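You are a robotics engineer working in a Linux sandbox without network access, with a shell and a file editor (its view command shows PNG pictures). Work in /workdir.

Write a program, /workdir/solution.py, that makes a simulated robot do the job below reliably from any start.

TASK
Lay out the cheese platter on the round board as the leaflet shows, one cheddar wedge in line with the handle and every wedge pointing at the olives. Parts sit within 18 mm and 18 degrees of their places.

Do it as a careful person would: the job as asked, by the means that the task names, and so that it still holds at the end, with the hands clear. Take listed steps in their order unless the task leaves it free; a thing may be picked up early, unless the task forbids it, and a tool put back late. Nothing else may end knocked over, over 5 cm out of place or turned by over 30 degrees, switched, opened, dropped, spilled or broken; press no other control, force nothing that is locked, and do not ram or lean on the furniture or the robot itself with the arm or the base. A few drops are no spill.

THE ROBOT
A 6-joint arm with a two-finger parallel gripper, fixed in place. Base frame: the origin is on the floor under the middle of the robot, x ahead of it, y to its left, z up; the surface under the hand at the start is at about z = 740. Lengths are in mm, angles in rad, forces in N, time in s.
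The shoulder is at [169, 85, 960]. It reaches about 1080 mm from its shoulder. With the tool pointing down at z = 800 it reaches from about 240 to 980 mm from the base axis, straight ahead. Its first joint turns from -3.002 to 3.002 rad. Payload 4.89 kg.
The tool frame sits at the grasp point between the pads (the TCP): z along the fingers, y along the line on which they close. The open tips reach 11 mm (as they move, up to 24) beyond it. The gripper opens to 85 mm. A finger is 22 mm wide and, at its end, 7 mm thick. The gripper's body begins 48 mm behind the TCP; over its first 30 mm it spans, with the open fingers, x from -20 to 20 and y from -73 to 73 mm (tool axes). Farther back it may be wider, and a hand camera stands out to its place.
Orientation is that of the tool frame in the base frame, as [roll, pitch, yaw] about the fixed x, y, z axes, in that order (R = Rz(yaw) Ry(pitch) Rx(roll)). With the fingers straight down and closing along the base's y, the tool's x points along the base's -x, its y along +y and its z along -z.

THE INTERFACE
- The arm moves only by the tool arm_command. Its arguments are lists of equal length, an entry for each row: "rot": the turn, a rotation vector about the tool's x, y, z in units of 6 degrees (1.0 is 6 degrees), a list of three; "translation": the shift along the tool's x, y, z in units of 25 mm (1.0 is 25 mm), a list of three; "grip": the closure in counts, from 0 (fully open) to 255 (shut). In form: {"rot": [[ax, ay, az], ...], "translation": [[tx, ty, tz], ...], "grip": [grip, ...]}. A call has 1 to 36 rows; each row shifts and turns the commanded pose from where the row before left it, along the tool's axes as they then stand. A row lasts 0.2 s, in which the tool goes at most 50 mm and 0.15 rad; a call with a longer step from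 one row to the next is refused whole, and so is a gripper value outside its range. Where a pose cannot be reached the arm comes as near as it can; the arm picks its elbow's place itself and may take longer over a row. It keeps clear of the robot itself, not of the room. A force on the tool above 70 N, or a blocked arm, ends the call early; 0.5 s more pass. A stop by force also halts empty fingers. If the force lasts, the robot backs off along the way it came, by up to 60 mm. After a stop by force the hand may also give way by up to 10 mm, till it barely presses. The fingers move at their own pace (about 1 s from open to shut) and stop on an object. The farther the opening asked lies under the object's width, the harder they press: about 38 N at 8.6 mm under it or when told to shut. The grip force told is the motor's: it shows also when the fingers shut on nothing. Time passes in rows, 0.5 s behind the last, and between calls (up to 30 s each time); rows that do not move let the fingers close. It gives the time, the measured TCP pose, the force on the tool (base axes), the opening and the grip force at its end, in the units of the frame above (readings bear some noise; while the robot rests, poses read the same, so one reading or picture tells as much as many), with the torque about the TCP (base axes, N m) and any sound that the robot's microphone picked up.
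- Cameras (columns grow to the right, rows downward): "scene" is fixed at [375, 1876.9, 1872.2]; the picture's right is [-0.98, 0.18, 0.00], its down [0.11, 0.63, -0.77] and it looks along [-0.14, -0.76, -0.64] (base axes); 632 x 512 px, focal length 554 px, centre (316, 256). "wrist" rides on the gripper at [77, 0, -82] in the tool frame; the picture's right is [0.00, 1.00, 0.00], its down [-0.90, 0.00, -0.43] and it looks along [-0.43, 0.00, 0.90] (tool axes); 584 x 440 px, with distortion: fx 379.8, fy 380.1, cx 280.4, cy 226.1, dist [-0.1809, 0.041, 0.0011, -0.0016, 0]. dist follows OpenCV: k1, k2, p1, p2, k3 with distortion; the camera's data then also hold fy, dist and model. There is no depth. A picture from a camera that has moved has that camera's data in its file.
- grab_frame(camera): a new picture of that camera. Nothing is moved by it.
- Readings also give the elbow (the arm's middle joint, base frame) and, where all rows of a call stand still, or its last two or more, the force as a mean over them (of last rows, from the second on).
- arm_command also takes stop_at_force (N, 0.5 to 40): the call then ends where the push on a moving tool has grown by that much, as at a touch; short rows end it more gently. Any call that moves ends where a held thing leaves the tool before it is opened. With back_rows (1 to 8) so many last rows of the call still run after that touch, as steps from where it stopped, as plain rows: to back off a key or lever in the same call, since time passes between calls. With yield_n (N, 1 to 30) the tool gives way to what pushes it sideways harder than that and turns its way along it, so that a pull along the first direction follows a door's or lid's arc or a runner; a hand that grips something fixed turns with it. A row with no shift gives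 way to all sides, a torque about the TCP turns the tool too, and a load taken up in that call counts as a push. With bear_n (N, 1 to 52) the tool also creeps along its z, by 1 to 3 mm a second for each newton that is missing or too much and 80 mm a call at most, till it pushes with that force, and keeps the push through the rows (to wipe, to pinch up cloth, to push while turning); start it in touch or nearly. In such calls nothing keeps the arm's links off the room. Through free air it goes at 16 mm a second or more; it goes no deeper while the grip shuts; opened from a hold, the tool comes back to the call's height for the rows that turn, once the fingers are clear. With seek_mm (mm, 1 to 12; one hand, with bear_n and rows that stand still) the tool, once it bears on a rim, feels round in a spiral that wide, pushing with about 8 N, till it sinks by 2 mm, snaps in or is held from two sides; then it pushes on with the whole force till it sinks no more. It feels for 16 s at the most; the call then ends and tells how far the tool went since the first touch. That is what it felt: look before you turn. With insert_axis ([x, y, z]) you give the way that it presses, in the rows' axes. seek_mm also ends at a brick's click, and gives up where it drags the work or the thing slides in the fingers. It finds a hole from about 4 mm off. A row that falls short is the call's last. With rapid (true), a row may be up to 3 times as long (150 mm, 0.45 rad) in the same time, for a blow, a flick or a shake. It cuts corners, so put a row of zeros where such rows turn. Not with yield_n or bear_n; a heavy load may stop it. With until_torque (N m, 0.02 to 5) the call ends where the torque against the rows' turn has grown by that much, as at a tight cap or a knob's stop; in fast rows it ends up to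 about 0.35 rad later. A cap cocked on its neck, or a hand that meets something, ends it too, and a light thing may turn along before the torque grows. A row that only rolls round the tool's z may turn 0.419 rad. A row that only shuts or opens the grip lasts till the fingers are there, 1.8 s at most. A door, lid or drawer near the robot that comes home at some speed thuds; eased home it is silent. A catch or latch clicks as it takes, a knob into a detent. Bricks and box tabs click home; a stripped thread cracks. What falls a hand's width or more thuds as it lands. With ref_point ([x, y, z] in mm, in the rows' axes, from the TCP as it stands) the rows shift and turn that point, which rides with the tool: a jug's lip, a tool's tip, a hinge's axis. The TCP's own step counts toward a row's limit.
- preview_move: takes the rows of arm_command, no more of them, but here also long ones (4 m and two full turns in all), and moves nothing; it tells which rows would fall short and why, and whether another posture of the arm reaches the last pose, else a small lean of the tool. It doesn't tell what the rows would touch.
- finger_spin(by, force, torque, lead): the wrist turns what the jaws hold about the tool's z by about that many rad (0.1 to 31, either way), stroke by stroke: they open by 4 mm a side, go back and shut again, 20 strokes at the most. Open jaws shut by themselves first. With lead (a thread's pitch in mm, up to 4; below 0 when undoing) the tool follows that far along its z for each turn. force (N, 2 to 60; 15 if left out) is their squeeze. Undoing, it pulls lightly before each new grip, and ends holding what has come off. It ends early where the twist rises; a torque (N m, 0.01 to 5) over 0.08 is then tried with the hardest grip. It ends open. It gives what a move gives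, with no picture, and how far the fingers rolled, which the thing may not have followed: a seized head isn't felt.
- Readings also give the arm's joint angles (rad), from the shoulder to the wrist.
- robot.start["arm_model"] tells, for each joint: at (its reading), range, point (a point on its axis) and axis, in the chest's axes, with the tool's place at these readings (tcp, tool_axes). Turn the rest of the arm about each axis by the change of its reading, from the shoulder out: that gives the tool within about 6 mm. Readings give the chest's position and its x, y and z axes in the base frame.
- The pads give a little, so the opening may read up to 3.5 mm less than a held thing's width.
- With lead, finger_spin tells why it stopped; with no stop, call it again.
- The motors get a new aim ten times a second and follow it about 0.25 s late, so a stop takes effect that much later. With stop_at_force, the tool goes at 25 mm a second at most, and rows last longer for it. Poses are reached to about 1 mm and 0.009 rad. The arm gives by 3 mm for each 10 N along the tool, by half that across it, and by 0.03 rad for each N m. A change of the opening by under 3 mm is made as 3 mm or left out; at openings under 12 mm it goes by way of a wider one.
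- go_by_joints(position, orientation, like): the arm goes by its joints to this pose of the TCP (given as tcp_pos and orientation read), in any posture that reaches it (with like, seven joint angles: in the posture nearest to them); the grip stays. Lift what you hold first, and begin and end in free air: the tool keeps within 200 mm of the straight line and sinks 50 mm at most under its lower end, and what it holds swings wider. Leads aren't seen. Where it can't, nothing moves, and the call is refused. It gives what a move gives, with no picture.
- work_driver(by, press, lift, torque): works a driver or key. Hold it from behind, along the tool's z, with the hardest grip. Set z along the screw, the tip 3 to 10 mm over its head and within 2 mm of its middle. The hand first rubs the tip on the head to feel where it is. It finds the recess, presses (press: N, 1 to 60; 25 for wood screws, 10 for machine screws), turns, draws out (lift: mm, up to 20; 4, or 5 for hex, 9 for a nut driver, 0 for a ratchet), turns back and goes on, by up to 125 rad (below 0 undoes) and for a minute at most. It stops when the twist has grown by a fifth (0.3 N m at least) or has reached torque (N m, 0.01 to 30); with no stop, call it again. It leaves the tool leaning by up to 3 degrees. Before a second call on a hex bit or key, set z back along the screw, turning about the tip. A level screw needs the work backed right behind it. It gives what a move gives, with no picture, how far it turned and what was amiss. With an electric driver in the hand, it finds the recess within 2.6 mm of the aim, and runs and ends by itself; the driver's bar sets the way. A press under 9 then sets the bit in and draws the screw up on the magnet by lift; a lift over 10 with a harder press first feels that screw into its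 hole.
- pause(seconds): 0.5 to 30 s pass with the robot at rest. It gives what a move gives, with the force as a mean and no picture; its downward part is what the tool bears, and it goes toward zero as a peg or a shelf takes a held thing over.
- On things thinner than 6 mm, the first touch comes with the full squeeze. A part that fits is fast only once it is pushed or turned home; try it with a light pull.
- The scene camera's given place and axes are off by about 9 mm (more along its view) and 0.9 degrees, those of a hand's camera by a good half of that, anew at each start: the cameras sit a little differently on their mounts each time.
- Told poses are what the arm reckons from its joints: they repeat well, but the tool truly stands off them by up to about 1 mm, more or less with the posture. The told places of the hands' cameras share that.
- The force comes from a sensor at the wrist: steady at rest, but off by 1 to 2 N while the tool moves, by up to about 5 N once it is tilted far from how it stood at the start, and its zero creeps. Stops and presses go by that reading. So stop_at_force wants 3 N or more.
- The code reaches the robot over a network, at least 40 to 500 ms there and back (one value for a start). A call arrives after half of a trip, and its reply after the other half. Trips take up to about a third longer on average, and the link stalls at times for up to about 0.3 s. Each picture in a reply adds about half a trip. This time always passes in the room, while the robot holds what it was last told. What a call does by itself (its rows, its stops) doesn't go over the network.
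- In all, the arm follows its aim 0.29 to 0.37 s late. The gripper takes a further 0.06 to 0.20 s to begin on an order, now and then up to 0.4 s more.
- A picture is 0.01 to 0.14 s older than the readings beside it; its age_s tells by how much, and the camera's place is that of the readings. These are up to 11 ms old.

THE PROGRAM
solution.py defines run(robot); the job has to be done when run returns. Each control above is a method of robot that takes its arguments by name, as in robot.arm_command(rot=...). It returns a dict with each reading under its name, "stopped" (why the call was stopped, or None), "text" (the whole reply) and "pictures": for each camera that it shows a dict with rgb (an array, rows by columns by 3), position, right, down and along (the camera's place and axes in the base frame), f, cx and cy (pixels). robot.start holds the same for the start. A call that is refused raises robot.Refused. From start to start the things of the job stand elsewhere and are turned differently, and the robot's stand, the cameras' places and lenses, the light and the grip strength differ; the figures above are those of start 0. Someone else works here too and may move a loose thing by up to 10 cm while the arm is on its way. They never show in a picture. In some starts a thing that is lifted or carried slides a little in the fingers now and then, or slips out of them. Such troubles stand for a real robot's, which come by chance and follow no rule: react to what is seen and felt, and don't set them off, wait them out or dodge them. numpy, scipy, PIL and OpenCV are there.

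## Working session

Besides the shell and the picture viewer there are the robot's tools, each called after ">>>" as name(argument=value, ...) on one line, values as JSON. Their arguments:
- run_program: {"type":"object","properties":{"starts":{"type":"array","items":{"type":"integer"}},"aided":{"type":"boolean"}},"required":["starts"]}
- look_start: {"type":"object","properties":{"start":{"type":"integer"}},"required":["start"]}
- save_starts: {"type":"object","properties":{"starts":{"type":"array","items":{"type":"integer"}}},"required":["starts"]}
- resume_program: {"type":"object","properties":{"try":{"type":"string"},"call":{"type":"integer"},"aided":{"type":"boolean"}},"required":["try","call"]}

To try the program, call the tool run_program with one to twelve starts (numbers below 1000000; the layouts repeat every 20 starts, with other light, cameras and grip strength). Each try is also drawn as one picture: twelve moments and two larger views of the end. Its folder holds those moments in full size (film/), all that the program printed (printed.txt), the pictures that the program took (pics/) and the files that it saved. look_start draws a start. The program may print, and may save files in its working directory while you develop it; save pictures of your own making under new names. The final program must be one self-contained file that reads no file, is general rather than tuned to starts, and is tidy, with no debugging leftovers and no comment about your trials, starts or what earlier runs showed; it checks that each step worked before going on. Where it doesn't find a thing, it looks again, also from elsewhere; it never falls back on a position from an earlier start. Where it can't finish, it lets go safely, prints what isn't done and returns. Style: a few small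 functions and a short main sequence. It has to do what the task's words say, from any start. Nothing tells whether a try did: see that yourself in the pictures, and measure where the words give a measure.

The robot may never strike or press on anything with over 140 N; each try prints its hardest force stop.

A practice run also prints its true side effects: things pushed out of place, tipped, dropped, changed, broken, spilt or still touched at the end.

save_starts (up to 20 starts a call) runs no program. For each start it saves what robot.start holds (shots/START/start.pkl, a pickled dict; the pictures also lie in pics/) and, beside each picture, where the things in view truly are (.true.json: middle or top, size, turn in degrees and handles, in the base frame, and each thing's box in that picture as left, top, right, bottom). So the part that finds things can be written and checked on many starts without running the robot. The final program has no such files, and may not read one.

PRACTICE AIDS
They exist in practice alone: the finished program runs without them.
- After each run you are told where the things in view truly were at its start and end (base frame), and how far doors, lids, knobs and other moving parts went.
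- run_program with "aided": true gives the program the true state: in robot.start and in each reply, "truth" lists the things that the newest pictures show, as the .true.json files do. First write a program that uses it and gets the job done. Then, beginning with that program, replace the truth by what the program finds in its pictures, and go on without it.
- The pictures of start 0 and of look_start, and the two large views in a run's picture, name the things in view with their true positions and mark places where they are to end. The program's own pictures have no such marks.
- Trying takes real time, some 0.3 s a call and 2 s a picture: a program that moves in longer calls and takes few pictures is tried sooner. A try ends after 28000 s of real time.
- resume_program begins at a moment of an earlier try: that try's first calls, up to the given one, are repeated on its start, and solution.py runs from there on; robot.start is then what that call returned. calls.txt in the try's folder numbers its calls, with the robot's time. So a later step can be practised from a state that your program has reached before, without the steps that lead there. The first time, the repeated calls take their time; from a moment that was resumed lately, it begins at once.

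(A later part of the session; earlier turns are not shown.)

>>> run_program(starts=[10109,106])

```text
start 10109: the program ran to its end; ended at 622 s after 298 calls; force stops 0; side effects: none; picture: runs/046_start10109/film.png
truly, at the start (base frame, mm): round board middle [629.0, -134.0, 748.0], turned -135.0 degrees; small olive bowl middle [444.0, -400.0, 761.0], turned -130.0 degrees; thick cheddar wedge middle [956.0, 126.0, 754.0], turned -35.0 degrees; thick brie wedge middle [876.0, 183.0, 755.0], turned -32.0 degrees; cranberry cheese bar middle [798.0, 238.0, 753.0], turned -120.0 degrees; ham roll middle [326.0, -202.0, 753.0], turned -133.0 degrees; honey pot middle [445.0, -304.0, 758.0], turned -130.0 degrees; salami rose middle [382.0, -250.0, 756.0], turned -130.0 degrees; thick cheddar wedge middle [913.0, 66.0, 754.0], turned -31.0 degrees; thick brie wedge middle [833.0, 123.0, 755.0], turned -35.0 degrees; cranberry cheese bar middle [755.0, 178.0, 753.0], turned -124.0 degrees; ham roll middle [278.0, -259.0, 753.0], turned -130.0 degrees; almond pot middle [388.0, -353.0, 758.0], turned -130.0 degrees; salami rose middle [334.0, -307.0, 756.0], turned -80.0 degrees; thick cheddar wedge middle [870.0, 6.0, 754.0], turned -27.0 degrees; thick brie wedge middle [790.0, 63.0, 755.0], turned -38.0 degrees
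truly, at the end (base frame, mm): round board middle [629.0, -134.0, 748.0], turned -135.0 degrees; small olive bowl middle [610.0, -113.0, 773.0], turned -100.0 degrees; thick cheddar wedge middle [533.0, -133.0, 766.0], turned -164.0 degrees; thick brie wedge middle [555.0, -57.0, 767.0], turned 136.0 degrees; cranberry cheese bar middle [645.0, 22.0, 765.0], turned -105.0 degrees; ham roll middle [511.0, -15.0, 765.0], turned -45.0 degrees; honey pot middle [729.0, -146.0, 770.0], turned -145.0 degrees; salami rose middle [489.0, -81.0, 768.0], turned -86.0 degrees; thick cheddar wedge middle [630.0, -37.0, 766.0], turned 76.0 degrees; thick brie wedge middle [589.0, -187.0, 767.0], turned -103.0 degrees; cranberry cheese bar middle [709.0, -210.0, 765.0], turned -45.0 degrees; ham roll middle [572.0, -250.0, 765.0], turned -105.0 degrees; almond pot middle [578.0, 7.0, 770.0], turned -40.0 degrees; salami rose middle [643.0, -233.0, 768.0], turned -19.0 degrees; thick cheddar wedge middle [665.0, -168.0, 766.0], turned -45.0 degrees; thick brie wedge middle [684.0, -91.0, 767.0], turned 15.0 degrees
The platter is laid out.

start 106: the program ran to its end; ended at 754 s after 324 calls; force stops 0; side effects: none; picture: runs/046_start106/film.png
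truly, at the start (base frame, mm): round board middle [569.0, -193.0, 748.0], turned -135.0 degrees; small olive bowl middle [362.0, -483.0, 761.0], turned -134.0 degrees; thick cheddar wedge middle [882.0, 33.0, 754.0], turned -46.0 degrees; thick brie wedge middle [814.0, 104.0, 755.0], turned -43.0 degrees; cranberry cheese bar middle [748.0, 172.0, 753.0], turned -131.0 degrees; ham roll middle [258.0, -278.0, 753.0], turned -137.0 degrees; honey pot middle [371.0, -388.0, 758.0], turned -134.0 degrees; salami rose middle [311.0, -330.0, 756.0], turned -134.0 degrees; thick cheddar wedge middle [829.0, -18.0, 754.0], turned -42.0 degrees; thick brie wedge middle [761.0, 52.0, 755.0], turned -46.0 degrees; cranberry cheese bar middle [695.0, 121.0, 753.0], turned -135.0 degrees; ham roll middle [207.0, -331.0, 753.0], turned -134.0 degrees; almond pot middle [310.0, -432.0, 758.0], turned -134.0 degrees; salami rose middle [259.0, -383.0, 756.0], turned -84.0 degrees; thick cheddar wedge middle [775.0, -70.0, 754.0], turned -38.0 degrees; thick brie wedge middle [707.0, 1.0, 755.0], turned -49.0 degrees
truly, at the end (base frame, mm): round board middle [569.0, -193.0, 748.0], turned -135.0 degrees; small olive bowl middle [550.0, -172.0, 773.0], turned -88.0 degrees; thick cheddar wedge middle [471.0, -191.0, 766.0], turned -166.0 degrees; thick brie wedge middle [492.0, -115.0, 767.0], turned 135.0 degrees; cranberry cheese bar middle [411.0, -208.0, 765.0], turned -165.0 degrees; ham roll middle [512.0, -307.0, 765.0], turned -105.0 degrees; honey pot middle [668.0, -204.0, 770.0], turned -149.0 degrees; salami rose middle [429.0, -139.0, 768.0], turned -149.0 degrees; thick cheddar wedge middle [570.0, -91.0, 766.0], turned 75.0 degrees; thick brie wedge middle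 [527.0, -247.0, 767.0], turned -103.0 degrees; cranberry cheese bar middle [584.0, -35.0, 765.0], turned 75.0 degrees; ham roll middle [449.0, -72.0, 765.0], turned -45.0 degrees; almond pot middle [518.0, -51.0, 770.0], turned -63.0 degrees; salami rose middle [581.0, -290.0, 768.0], turned -12.0 degrees; thick cheddar wedge middle [604.0, -226.0, 766.0], turned -46.0 degrees; thick brie wedge middle [625.0, -150.0, 767.0], turned 16.0 degrees
The platter is laid out.
```

>>> run_program(starts=[21010,32111,43212,54313,65414,76515,87616,98717,109818,120919])

```text
start 21010: the program ran to its end; ended at 687 s after 289 calls; force stops 0; side effects: none; picture: runs/047_start21010/film.png
truly, at the start (base frame, mm): round board middle [700.0, -205.0, 748.0], turned -135.0 degrees; small olive bowl middle [520.0, -477.0, 761.0], turned -125.0 degrees; thick cheddar wedge middle [1022.0, 60.0, 754.0], turned -39.0 degrees; thick brie wedge middle [946.0, 122.0, 755.0], turned -36.0 degrees; cranberry cheese bar middle [872.0, 182.0, 753.0], turned -124.0 degrees; ham roll middle [385.0, -291.0, 753.0], turned -128.0 degrees; honey pot middle [513.0, -382.0, 758.0], turned -125.0 degrees; salami rose middle [445.0, -334.0, 756.0], turned -125.0 degrees; thick cheddar wedge middle [975.0, 3.0, 754.0], turned -35.0 degrees; thick brie wedge middle [899.0, 64.0, 755.0], turned -39.0 degrees; cranberry cheese bar middle [826.0, 124.0, 753.0], turned -128.0 degrees; ham roll middle [342.0, -351.0, 753.0], turned -125.0 degrees; almond pot middle [460.0, -435.0, 758.0], turned -125.0 degrees; salami rose middle [402.0, -394.0, 756.0], turned -75.0 degrees; thick cheddar wedge middle [929.0, -55.0, 754.0], turned -31.0 degrees; thick brie wedge middle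 [853.0, 7.0, 755.0], turned -42.0 degrees
truly, at the end (base frame, mm): round board middle [700.0, -205.0, 748.0], turned -135.0 degrees; small olive bowl middle [680.0, -183.0, 773.0], turned -95.0 degrees; thick cheddar wedge middle [605.0, -204.0, 766.0], turned -165.0 degrees; thick brie wedge middle [627.0, -129.0, 767.0], turned 135.0 degrees; cranberry cheese bar middle [716.0, -46.0, 765.0], turned 74.0 degrees; ham roll middle [644.0, -322.0, 765.0], turned -105.0 degrees; honey pot middle [799.0, -216.0, 770.0], turned -140.0 degrees; salami rose middle [561.0, -152.0, 768.0], turned -81.0 degrees; thick cheddar wedge middle [701.0, -107.0, 766.0], turned 75.0 degrees; thick brie wedge middle [661.0, -258.0, 767.0], turned -104.0 degrees; cranberry cheese bar middle [779.0, -282.0, 765.0], turned -45.0 degrees; ham roll middle [582.0, -85.0, 765.0], turned -45.0 degrees; almond pot middle [647.0, -64.0, 770.0], turned -50.0 degrees; salami rose middle [713.0, -303.0, 768.0], turned -15.0 degrees; thick cheddar wedge middle [735.0, -236.0, 766.0], turned -46.0 degrees; thick brie wedge middle [755.0, -163.0, 767.0], turned 16.0 degrees
The platter is laid out.

start 32111: the program ran to its end; ended at 585 s after 289 calls; force stops 0; side effects: none; picture: runs/047_start32111/film.png
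truly, at the start (base frame, mm): round board middle [629.0, -275.0, 748.0], turned -135.0 degrees; small olive bowl middle [459.0, -575.0, 761.0], turned -131.0 degrees; thick cheddar wedge middle [959.0, -14.0, 754.0], turned -38.0 degrees; thick brie wedge middle [882.0, 46.0, 755.0], turned -35.0 degrees; cranberry cheese bar middle [808.0, 105.0, 753.0], turned -123.0 degrees; ham roll middle [342.0, -377.0, 753.0], turned -134.0 degrees; honey pot middle [461.0, -479.0, 758.0], turned -131.0 degrees; salami rose middle [398.0, -425.0, 756.0], turned -131.0 degrees; thick cheddar wedge middle [914.0, -73.0, 754.0], turned -34.0 degrees; thick brie wedge middle [837.0, -12.0, 755.0], turned -38.0 degrees; cranberry cheese bar middle [762.0, 47.0, 753.0], turned -127.0 degrees; ham roll middle [294.0, -433.0, 753.0], turned -131.0 degrees; almond pot middle [404.0, -528.0, 758.0], turned -131.0 degrees; salami rose middle [350.0, -481.0, 756.0], turned -81.0 degrees; thick cheddar wedge middle [868.0, -131.0, 754.0], turned -30.0 degrees; thick brie wedge middle [791.0, -70.0, 755.0], turned -41.0 degrees
truly, at the end (base frame, mm): round board middle [629.0, -275.0, 748.0], turned -135.0 degrees; small olive bowl middle [608.0, -257.0, 773.0], turned -116.0 degrees; thick cheddar wedge middle [536.0, -277.0, 766.0], turned -166.0 degrees; thick brie wedge middle [555.0, -202.0, 767.0], turned 134.0 degrees; cranberry cheese bar middle [708.0, -357.0, 765.0], turned -45.0 degrees; ham roll middle [510.0, -158.0, 765.0], turned -45.0 degrees; honey pot middle [729.0, -288.0, 770.0], turned -130.0 degrees; salami rose middle [487.0, -225.0, 768.0], turned -87.0 degrees; thick cheddar wedge middle [629.0, -183.0, 766.0], turned 74.0 degrees; thick brie wedge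 middle [590.0, -330.0, 767.0], turned -105.0 degrees; cranberry cheese bar middle [473.0, -291.0, 765.0], turned -165.0 degrees; ham roll middle [573.0, -392.0, 765.0], turned -105.0 degrees; almond pot middle [574.0, -138.0, 770.0], turned -41.0 degrees; salami rose middle [639.0, -377.0, 768.0], turned -6.0 degrees; thick cheddar wedge middle [663.0, -312.0, 766.0], turned -45.0 degrees; thick brie wedge middle [682.0, -237.0, 767.0], turned 14.0 degrees
The platter is laid out.

start 43212: the program ran to its end; ended at 675 s after 298 calls; force stops 0; side effects: none; picture: runs/047_start43212/film.png
truly, at the start (base frame, mm): round board middle [700.0, -134.0, 748.0], turned -135.0 degrees; small olive bowl middle [507.0, -411.0, 761.0], turned -137.0 degrees; thick cheddar wedge middle [1038.0, 128.0, 754.0], turned -39.0 degrees; thick brie wedge middle [962.0, 190.0, 755.0], turned -36.0 degrees; cranberry cheese bar middle [888.0, 249.0, 753.0], turned -124.0 degrees; ham roll middle [414.0, -201.0, 753.0], turned -140.0 degrees; honey pot middle [520.0, -316.0, 758.0], turned -137.0 degrees; salami rose middle [464.0, -255.0, 756.0], turned -137.0 degrees; thick cheddar wedge middle [992.0, 71.0, 754.0], turned -35.0 degrees; thick brie wedge middle [915.0, 132.0, 755.0], turned -39.0 degrees; cranberry cheese bar middle [841.0, 192.0, 753.0], turned -128.0 degrees; ham roll middle [360.0, -251.0, 753.0], turned -137.0 degrees; almond pot middle [458.0, -357.0, 758.0], turned -137.0 degrees; salami rose middle [410.0, -305.0, 756.0], turned -87.0 degrees; thick cheddar wedge middle [945.0, 13.0, 754.0], turned -31.0 degrees; thick brie wedge middle [869.0, 74.0, 755.0], turned -42.0 degrees
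truly, at the end (base frame, mm): round board middle [700.0, -134.0, 748.0], turned -135.0 degrees; small olive bowl middle [678.0, -115.0, 773.0], turned -108.0 degrees; thick cheddar wedge middle [604.0, -135.0, 766.0], turned -165.0 degrees; thick brie wedge middle [624.0, -60.0, 767.0], turned 135.0 degrees; cranberry cheese bar middle [778.0, -214.0, 765.0], turned 135.0 degrees; ham roll middle [580.0, -16.0, 765.0], turned 135.0 degrees; honey pot middle [798.0, -146.0, 770.0], turned -138.0 degrees; salami rose middle [709.0, -235.0, 768.0], turned -93.0 degrees; thick cheddar wedge middle [698.0, -39.0, 766.0], turned 75.0 degrees; thick brie wedge middle [660.0, -188.0, 767.0], turned -106.0 degrees; cranberry cheese bar middle [543.0, -150.0, 765.0], turned -165.0 degrees; ham roll middle [643.0, -249.0, 765.0], turned -105.0 degrees; almond pot middle [645.0, 4.0, 770.0], turned -47.0 degrees; salami rose middle [558.0, -82.0, 768.0], turned -131.0 degrees; thick cheddar wedge middle [735.0, -170.0, 766.0], turned -46.0 degrees; thick brie wedge middle [753.0, -94.0, 767.0], turned 15.0 degrees
The platter is laid out.

start 54313: the program ran to its end; ended at 631 s after 306 calls; force stops 0; side effects: none; picture: runs/047_start54313/film.png
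truly, at the start (base frame, mm): round board middle [594.0, -169.0, 748.0], turned -135.0 degrees; small olive bowl middle [398.0, -448.0, 761.0], turned -133.0 degrees; thick cheddar wedge middle [915.0, 92.0, 754.0], turned -42.0 degrees; thick brie wedge middle [842.0, 158.0, 755.0], turned -39.0 degrees; cranberry cheese bar middle [772.0, 222.0, 753.0], turned -127.0 degrees; ham roll middle [290.0, -244.0, 753.0], turned -136.0 degrees; honey pot middle [404.0, -352.0, 758.0], turned -133.0 degrees; salami rose middle [344.0, -295.0, 756.0], turned -133.0 degrees; thick cheddar wedge middle [865.0, 37.0, 754.0], turned -38.0 degrees; thick brie wedge middle [792.0, 103.0, 755.0], turned -42.0 degrees; cranberry cheese bar middle [722.0, 167.0, 753.0], turned -131.0 degrees; ham roll middle [239.0, -298.0, 753.0], turned -133.0 degrees; almond pot middle [345.0, -398.0, 758.0], turned -133.0 degrees; salami rose middle [293.0, -349.0, 756.0], turned -83.0 degrees; thick cheddar wedge middle [815.0, -18.0, 754.0], turned -34.0 degrees; thick brie wedge middle [743.0, 48.0, 755.0], turned -45.0 degrees
truly, at the end (base frame, mm): round board middle [594.0, -169.0, 748.0], turned -135.0 degrees; small olive bowl middle [574.0, -149.0, 773.0], turned -108.0 degrees; thick cheddar wedge middle [497.0, -168.0, 766.0], turned -166.0 degrees; thick brie wedge middle [518.0, -92.0, 767.0], turned 135.0 degrees; cranberry cheese bar middle [438.0, -185.0, 765.0], turned -165.0 degrees; ham roll middle [475.0, -50.0, 765.0], turned -45.0 degrees; honey pot middle [694.0, -180.0, 770.0], turned -58.0 degrees; salami rose middle [453.0, -116.0, 768.0], turned -165.0 degrees; thick cheddar wedge middle [594.0, -70.0, 766.0], turned 76.0 degrees; thick brie wedge middle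 [552.0, -225.0, 767.0], turned -98.0 degrees; cranberry cheese bar middle [610.0, -11.0, 765.0], turned 75.0 degrees; ham roll middle [536.0, -285.0, 765.0], turned -105.0 degrees; almond pot middle [543.0, -27.0, 770.0], turned -43.0 degrees; salami rose middle [608.0, -268.0, 768.0], turned -13.0 degrees; thick cheddar wedge middle [628.0, -203.0, 766.0], turned -44.0 degrees; thick brie wedge middle [649.0, -127.0, 767.0], turned 15.0 degrees
The platter is laid out.

start 65414: the program ran to its end; ended at 579 s after 290 calls; force stops 0; side effects: none; picture: runs/047_start65414/film.png
truly, at the start (base frame, mm): round board middle [489.0, 350.0, 748.0], turned -90.0 degrees; small olive bowl middle [561.0, 8.0, 761.0], turned -95.0 degrees; thick cheddar wedge middle [549.0, 748.0, 754.0], turned 2.0 degrees; thick brie wedge middle [451.0, 745.0, 755.0], turned 5.0 degrees; cranberry cheese bar middle [356.0, 743.0, 753.0], turned -83.0 degrees; ham roll middle [350.0, 100.0, 753.0], turned -98.0 degrees; honey pot middle [506.0, 87.0, 758.0], turned -95.0 degrees; salami rose middle [424.0, 94.0, 756.0], turned -95.0 degrees; thick cheddar wedge middle [550.0, 674.0, 754.0], turned 6.0 degrees; thick brie wedge middle [453.0, 672.0, 755.0], turned 2.0 degrees; cranberry cheese bar middle [358.0, 669.0, 753.0], turned -87.0 degrees; ham roll middle [344.0, 27.0, 753.0], turned -95.0 degrees; almond pot middle [488.0, 14.0, 758.0], turned -95.0 degrees; salami rose middle [417.0, 20.0, 756.0], turned -45.0 degrees; thick cheddar wedge middle [552.0, 600.0, 754.0], turned 10.0 degrees; thick brie wedge middle [454.0, 598.0, 755.0], turned -1.0 degrees
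truly, at the end (base frame, mm): round board middle [490.0, 350.0, 748.0], turned -90.0 degrees; small olive bowl middle [462.0, 349.0, 773.0], turned -49.0 degrees; thick cheddar wedge middle [424.0, 284.0, 766.0], turned -120.0 degrees; thick brie wedge middle [498.0, 285.0, 767.0], turned -59.0 degrees; cranberry cheese bar middle [602.0, 349.0, 765.0], turned 0.0 degrees; ham roll middle [320.0, 350.0, 765.0], turned -180.0 degrees; honey pot middle [568.0, 411.0, 770.0], turned -94.0 degrees; salami rose middle [353.0, 287.0, 768.0], turned -65.0 degrees; thick cheddar wedge middle [424.0, 416.0, 766.0], turned 120.0 degrees; thick brie wedge middle [386.0, 350.0, 767.0], turned -180.0 degrees; cranberry cheese bar middle [391.0, 229.0, 765.0], turned -120.0 degrees; ham roll middle [533.0, 228.0, 765.0], turned -60.0 degrees; almond pot middle [354.0, 413.0, 770.0], turned -5.0 degrees; salami rose middle [568.0, 287.0, 768.0], turned 15.0 degrees; thick cheddar wedge middle [538.0, 350.0, 766.0], turned 1.0 degrees; thick brie wedge middle [500.0, 416.0, 767.0], turned 59.0 degrees
The platter is laid out.

start 76515: the program ran to its end; ended at 572 s after 293 calls; force stops 0; side effects: none; picture: runs/047_start76515/film.png
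truly, at the start (base frame, mm): round board middle [664.0, -169.0, 748.0], turned -135.0 degrees; small olive bowl middle [464.0, -469.0, 761.0], turned -143.0 degrees; thick cheddar wedge middle [986.0, 67.0, 754.0], turned -48.0 degrees; thick brie wedge middle [921.0, 140.0, 755.0], turned -45.0 degrees; cranberry cheese bar middle [858.0, 211.0, 753.0], turned -133.0 degrees; ham roll middle [393.0, -250.0, 753.0], turned -146.0 degrees; honey pot middle [487.0, -376.0, 758.0], turned -143.0 degrees; salami rose middle [437.0, -310.0, 756.0], turned -143.0 degrees; thick cheddar wedge middle [931.0, 18.0, 754.0], turned -44.0 degrees; thick brie wedge middle [866.0, 91.0, 755.0], turned -48.0 degrees; cranberry cheese bar middle [803.0, 162.0, 753.0], turned -137.0 degrees; ham roll middle [334.0, -294.0, 753.0], turned -143.0 degrees; almond pot middle [420.0, -411.0, 758.0], turned -143.0 degrees; salami rose middle [378.0, -354.0, 756.0], turned -93.0 degrees; thick cheddar wedge middle [875.0, -31.0, 754.0], turned -40.0 degrees; thick brie wedge middle [810.0, 42.0, 755.0], turned -51.0 degrees
truly, at the end (base frame, mm): round board middle [664.0, -169.0, 748.0], turned -135.0 degrees; small olive bowl middle [643.0, -151.0, 773.0], turned -113.0 degrees; thick cheddar wedge middle [570.0, -170.0, 766.0], turned -166.0 degrees; thick brie wedge middle [623.0, -226.0, 767.0], turned -106.0 degrees; cranberry cheese bar middle [742.0, -251.0, 765.0], turned -45.0 degrees; ham roll middle [545.0, -52.0, 765.0], turned 135.0 degrees; honey pot middle [763.0, -183.0, 770.0], turned -141.0 degrees; salami rose middle [521.0, -119.0, 768.0], turned -97.0 degrees; thick cheddar wedge middle [663.0, -77.0, 766.0], turned 75.0 degrees; thick brie wedge middle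 [589.0, -97.0, 767.0], turned 134.0 degrees; cranberry cheese bar middle [508.0, -187.0, 765.0], turned -165.0 degrees; ham roll middle [778.0, -115.0, 765.0], turned 15.0 degrees; almond pot middle [610.0, -32.0, 770.0], turned -40.0 degrees; salami rose middle [673.0, -271.0, 768.0], turned -19.0 degrees; thick cheddar wedge middle [698.0, -205.0, 766.0], turned -45.0 degrees; thick brie wedge middle [717.0, -130.0, 767.0], turned 14.0 degrees
The platter is laid out.

start 87616: the program ran to its end; ended at 680 s after 292 calls; force stops 0; side effects: none; picture: runs/047_start87616/film.png
truly, at the start (base frame, mm): round board middle [594.0, -240.0, 748.0], turned -135.0 degrees; small olive bowl middle [399.0, -532.0, 761.0], turned -142.0 degrees; thick cheddar wedge middle [903.0, -1.0, 754.0], turned -43.0 degrees; thick brie wedge middle [831.0, 65.0, 755.0], turned -40.0 degrees; cranberry cheese bar middle [761.0, 129.0, 753.0], turned -128.0 degrees; ham roll middle [322.0, -315.0, 753.0], turned -145.0 degrees; honey pot middle [420.0, -438.0, 758.0], turned -142.0 degrees; salami rose middle [368.0, -373.0, 756.0], turned -142.0 degrees; thick cheddar wedge middle [853.0, -56.0, 754.0], turned -39.0 degrees; thick brie wedge middle [781.0, 11.0, 755.0], turned -43.0 degrees; cranberry cheese bar middle [711.0, 75.0, 753.0], turned -132.0 degrees; ham roll middle [264.0, -361.0, 753.0], turned -142.0 degrees; almond pot middle [354.0, -475.0, 758.0], turned -142.0 degrees; salami rose middle [310.0, -419.0, 756.0], turned -92.0 degrees; thick cheddar wedge middle [803.0, -110.0, 754.0], turned -35.0 degrees; thick brie wedge middle [731.0, -44.0, 755.0], turned -46.0 degrees
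truly, at the end (base frame, mm): round board middle [594.0, -240.0, 748.0], turned -135.0 degrees; small olive bowl middle [574.0, -220.0, 773.0], turned -97.0 degrees; thick cheddar wedge middle [499.0, -239.0, 766.0], turned -165.0 degrees; thick brie wedge middle [519.0, -163.0, 767.0], turned 135.0 degrees; cranberry cheese bar middle [674.0, -318.0, 765.0], turned -45.0 degrees; ham roll middle [476.0, -122.0, 765.0], turned -45.0 degrees; honey pot middle [693.0, -253.0, 770.0], turned -141.0 degrees; salami rose middle [454.0, -185.0, 768.0], turned -170.0 degrees; thick cheddar wedge middle [594.0, -144.0, 766.0], turned 76.0 degrees; thick brie wedge middle [554.0, -293.0, 767.0], turned -105.0 degrees; cranberry cheese bar middle [609.0, -83.0, 765.0], turned -105.0 degrees; ham roll middle [536.0, -356.0, 765.0], turned -105.0 degrees; almond pot middle [544.0, -99.0, 770.0], turned -52.0 degrees; salami rose middle [607.0, -339.0, 768.0], turned -16.0 degrees; thick cheddar wedge middle [629.0, -275.0, 766.0], turned -45.0 degrees; thick brie wedge middle [650.0, -199.0, 767.0], turned 15.0 degrees
The platter is laid out.

start 98717: the program ran to its end; ended at 550 s after 289 calls; force stops 0; side effects: none; picture: runs/047_start98717/film.png
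truly, at the start (base frame, mm): round board middle [629.0, -205.0, 748.0], turned -135.0 degrees; small olive bowl middle [460.0, -470.0, 761.0], turned -130.0 degrees; thick cheddar wedge middle [946.0, 63.0, 754.0], turned -37.0 degrees; thick brie wedge middle [868.0, 122.0, 755.0], turned -34.0 degrees; cranberry cheese bar middle [792.0, 178.0, 753.0], turned -122.0 degrees; ham roll middle [341.0, -273.0, 753.0], turned -133.0 degrees; honey pot middle [461.0, -375.0, 758.0], turned -130.0 degrees; salami rose middle [398.0, -321.0, 756.0], turned -130.0 degrees; thick cheddar wedge middle [902.0, 4.0, 754.0], turned -33.0 degrees; thick brie wedge middle [824.0, 62.0, 755.0], turned -37.0 degrees; cranberry cheese bar middle [748.0, 119.0, 753.0], turned -126.0 degrees; ham roll middle [293.0, -330.0, 753.0], turned -130.0 degrees; almond pot middle [404.0, -423.0, 758.0], turned -130.0 degrees; salami rose middle [350.0, -378.0, 756.0], turned -80.0 degrees; thick cheddar wedge middle [858.0, -56.0, 754.0], turned -29.0 degrees; thick brie wedge middle [779.0, 3.0, 755.0], turned -40.0 degrees
truly, at the end (base frame, mm): round board middle [629.0, -205.0, 748.0], turned -135.0 degrees; small olive bowl middle [610.0, -186.0, 773.0], turned -101.0 degrees; thick cheddar wedge middle [536.0, -205.0, 766.0], turned -165.0 degrees; thick brie wedge middle [559.0, -132.0, 767.0], turned 135.0 degrees; cranberry cheese bar middle [708.0, -285.0, 765.0], turned -45.0 degrees; ham roll middle [512.0, -87.0, 765.0], turned -45.0 degrees; honey pot middle [728.0, -218.0, 770.0], turned -55.0 degrees; salami rose middle [487.0, -153.0, 768.0], turned -89.0 degrees; thick cheddar wedge middle [630.0, -110.0, 766.0], turned 75.0 degrees; thick brie wedge middle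 [590.0, -259.0, 767.0], turned -105.0 degrees; cranberry cheese bar middle [474.0, -221.0, 765.0], turned -165.0 degrees; ham roll middle [572.0, -322.0, 765.0], turned -105.0 degrees; almond pot middle [576.0, -66.0, 770.0], turned -41.0 degrees; salami rose middle [641.0, -305.0, 768.0], turned -9.0 degrees; thick cheddar wedge middle [664.0, -239.0, 766.0], turned -47.0 degrees; thick brie wedge middle [682.0, -166.0, 767.0], turned 14.0 degrees
The platter is laid out.

start 109818: the program ran to its end; ended at 623 s after 289 calls; force stops 0; side effects: none; picture: runs/047_start109818/film.png
truly, at the start (base frame, mm): round board middle [700.0, -134.0, 748.0], turned -135.0 degrees; small olive bowl middle [510.0, -429.0, 761.0], turned -140.0 degrees; thick cheddar wedge middle [1012.0, 95.0, 754.0], turned -48.0 degrees; thick brie wedge middle [947.0, 169.0, 755.0], turned -45.0 degrees; cranberry cheese bar middle [884.0, 240.0, 753.0], turned -133.0 degrees; ham roll middle [429.0, -214.0, 753.0], turned -143.0 degrees; honey pot middle [529.0, -335.0, 758.0], turned -140.0 degrees; salami rose middle [476.0, -271.0, 756.0], turned -140.0 degrees; thick cheddar wedge middle [957.0, 46.0, 754.0], turned -44.0 degrees; thick brie wedge middle [892.0, 120.0, 755.0], turned -48.0 degrees; cranberry cheese bar middle [829.0, 191.0, 753.0], turned -137.0 degrees; ham roll middle [372.0, -261.0, 753.0], turned -140.0 degrees; almond pot middle [464.0, -373.0, 758.0], turned -140.0 degrees; salami rose middle [419.0, -318.0, 756.0], turned -90.0 degrees; thick cheddar wedge middle [901.0, -3.0, 754.0], turned -40.0 degrees; thick brie wedge middle [836.0, 70.0, 755.0], turned -51.0 degrees
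truly, at the end (base frame, mm): round board middle [700.0, -134.0, 748.0], turned -135.0 degrees; small olive bowl middle [679.0, -116.0, 773.0], turned -109.0 degrees; thick cheddar wedge middle [607.0, -136.0, 766.0], turned -165.0 degrees; thick brie wedge middle [661.0, -189.0, 767.0], turned -106.0 degrees; cranberry cheese bar middle [778.0, -216.0, 765.0], turned -45.0 degrees; ham roll middle [580.0, -17.0, 765.0], turned 135.0 degrees; honey pot middle [798.0, -149.0, 770.0], turned -140.0 degrees; salami rose middle [557.0, -83.0, 768.0], turned -112.0 degrees; thick cheddar wedge middle [700.0, -43.0, 766.0], turned 75.0 degrees; thick brie wedge middle [627.0, -63.0, 767.0], turned 134.0 degrees; cranberry cheese bar middle [544.0, -151.0, 765.0], turned -165.0 degrees; ham roll middle [813.0, -80.0, 765.0], turned 15.0 degrees; almond pot middle [646.0, 3.0, 770.0], turned -50.0 degrees; salami rose middle [709.0, -238.0, 768.0], turned -31.0 degrees; thick cheddar wedge middle [733.0, -169.0, 766.0], turned -46.0 degrees; thick brie wedge middle [751.0, -96.0, 767.0], turned 15.0 degrees
The platter is laid out.

start 120919: the program ran to its end; ended at 1618 s after 459 calls; force stops 0; side effects: none; picture: runs/047_start120919/film.png
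truly, at the start (base frame, mm): round board middle [594.0, -169.0, 748.0], turned -135.0 degrees; small olive bowl middle [416.0, -449.0, 761.0], turned -126.0 degrees; thick cheddar wedge middle [933.0, 105.0, 754.0], turned -31.0 degrees; thick brie wedge middle [849.0, 156.0, 755.0], turned -28.0 degrees; cranberry cheese bar middle [767.0, 205.0, 753.0], turned -116.0 degrees; ham roll middle [283.0, -261.0, 753.0], turned -129.0 degrees; honey pot middle [410.0, -354.0, 758.0], turned -126.0 degrees; salami rose middle [343.0, -305.0, 756.0], turned -126.0 degrees; thick cheddar wedge middle [894.0, 42.0, 754.0], turned -27.0 degrees; thick brie wedge middle [811.0, 93.0, 755.0], turned -31.0 degrees; cranberry cheese bar middle [729.0, 142.0, 753.0], turned -120.0 degrees; ham roll middle [240.0, -321.0, 753.0], turned -126.0 degrees; almond pot middle [357.0, -406.0, 758.0], turned -126.0 degrees; salami rose middle [299.0, -364.0, 756.0], turned -76.0 degrees; thick cheddar wedge middle [856.0, -21.0, 754.0], turned -23.0 degrees; thick brie wedge middle [772.0, 29.0, 755.0], turned -34.0 degrees
truly, at the end (base frame, mm): round board middle [594.0, -169.0, 748.0], turned -135.0 degrees; small olive bowl middle [572.0, -150.0, 773.0], turned -126.0 degrees; thick cheddar wedge middle [496.0, -169.0, 766.0], turned -165.0 degrees; thick brie wedge middle [849.0, 156.0, 755.0], turned -28.0 degrees; cranberry cheese bar middle [438.0, -186.0, 765.0], turned -165.0 degrees; ham roll middle [474.0, -50.0, 765.0], turned -45.0 degrees; honey pot middle [690.0, -182.0, 770.0], turned -21.0 degrees; salami rose middle [452.0, -118.0, 768.0], turned -98.0 degrees; thick cheddar wedge middle [592.0, -74.0, 766.0], turned 74.0 degrees; thick brie wedge middle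 [811.0, 93.0, 755.0], turned -31.0 degrees; cranberry cheese bar middle [672.0, -249.0, 765.0], turned -45.0 degrees; ham roll middle [535.0, -283.0, 765.0], turned -105.0 degrees; almond pot middle [539.0, -31.0, 770.0], turned -67.0 degrees; salami rose middle [603.0, -269.0, 768.0], turned -91.0 degrees; thick cheddar wedge middle [627.0, -205.0, 766.0], turned -45.0 degrees; thick brie wedge middle [772.0, 29.0, 755.0], turned -34.0 degrees
Not in place: brie, brie, brie
```

```bash
cd /workdir; md5sum solution.py w/main.py; ls runs | tail -20; ls runs/047_start120919 runs/047_start120919/pics | head -100; cat runs/047_start120919/printed.txt
```

```text
5ddead06f44fe198153642157c6cdff6  solution.py
5ddead06f44fe198153642157c6cdff6  w/main.py
044_start2301
044_start3402
044_start4503
044_start5604
044_start6705
044_start7806
044_start8907
044_start9008
046_start10109
046_start106
047_start109818
047_start120919
047_start21010
047_start32111
047_start43212
047_start54313
047_start65414
047_start76515
047_start87616
047_start98717
runs/047_start120919:
calls.txt
film
film.png
pics
printed.txt
solution.py

runs/047_start120919/pics:
000_scene.json
000_scene.png
000_wrist.json
000_wrist.png
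003_wrist.json
003_wrist.png
006_wrist.json
006_wrist.png
008_wrist.json
008_wrist.png
011_wrist.json
011_wrist.png
013_wrist.json
013_wrist.png
016_wrist.json
016_wrist.png
018_wrist.json
018_wrist.png
020_wrist.json
020_wrist.png
023_wrist.json
023_wrist.png
027_wrist.json
027_wrist.png
030_wrist.json
030_wrist.png
033_wrist.json
033_wrist.png
036_wrist.json
036_wrist.png
039_wrist.json
039_wrist.png
042_wrist.json
042_wrist.png
045_wrist.json
045_wrist.png
048_wrist.json
048_wrist.png
051_wrist.json
051_wrist.png
054_wrist.json
054_wrist.png
057_wrist.json
057_wrist.png
060_wrist.json
060_wrist.png
063_wrist.json
063_wrist.png
066_wrist.json
066_wrist.png
069_wrist.json
069_wrist.png
072_wrist.json
072_wrist.png
075_wrist.json
075_wrist.png
077_wrist.json
077_wrist.png
080_wrist.json
080_wrist.png
083_wrist.json
083_wrist.png
085_wrist.json
085_wrist.png
088_wrist.json
088_wrist.png
091_wrist.json
091_wrist.png
093_wrist.json
093_wrist.png
096_wrist.json
096_wrist.png
098_wrist.json
098_wrist.png
101_wrist.json
101_wrist.png
103_wrist.json
103_wrist.png
106_wrist.json
106_wrist.png
108_wrist.json
108_wrist.png
110_wrist.json
110_wrist.png
113_wrist.json
113_wrist.png
115_wrist.json
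115_wrist.png
117_wrist.json
117_wrist.png
120_wrist.json
Not in place: brie, brie, brie
```

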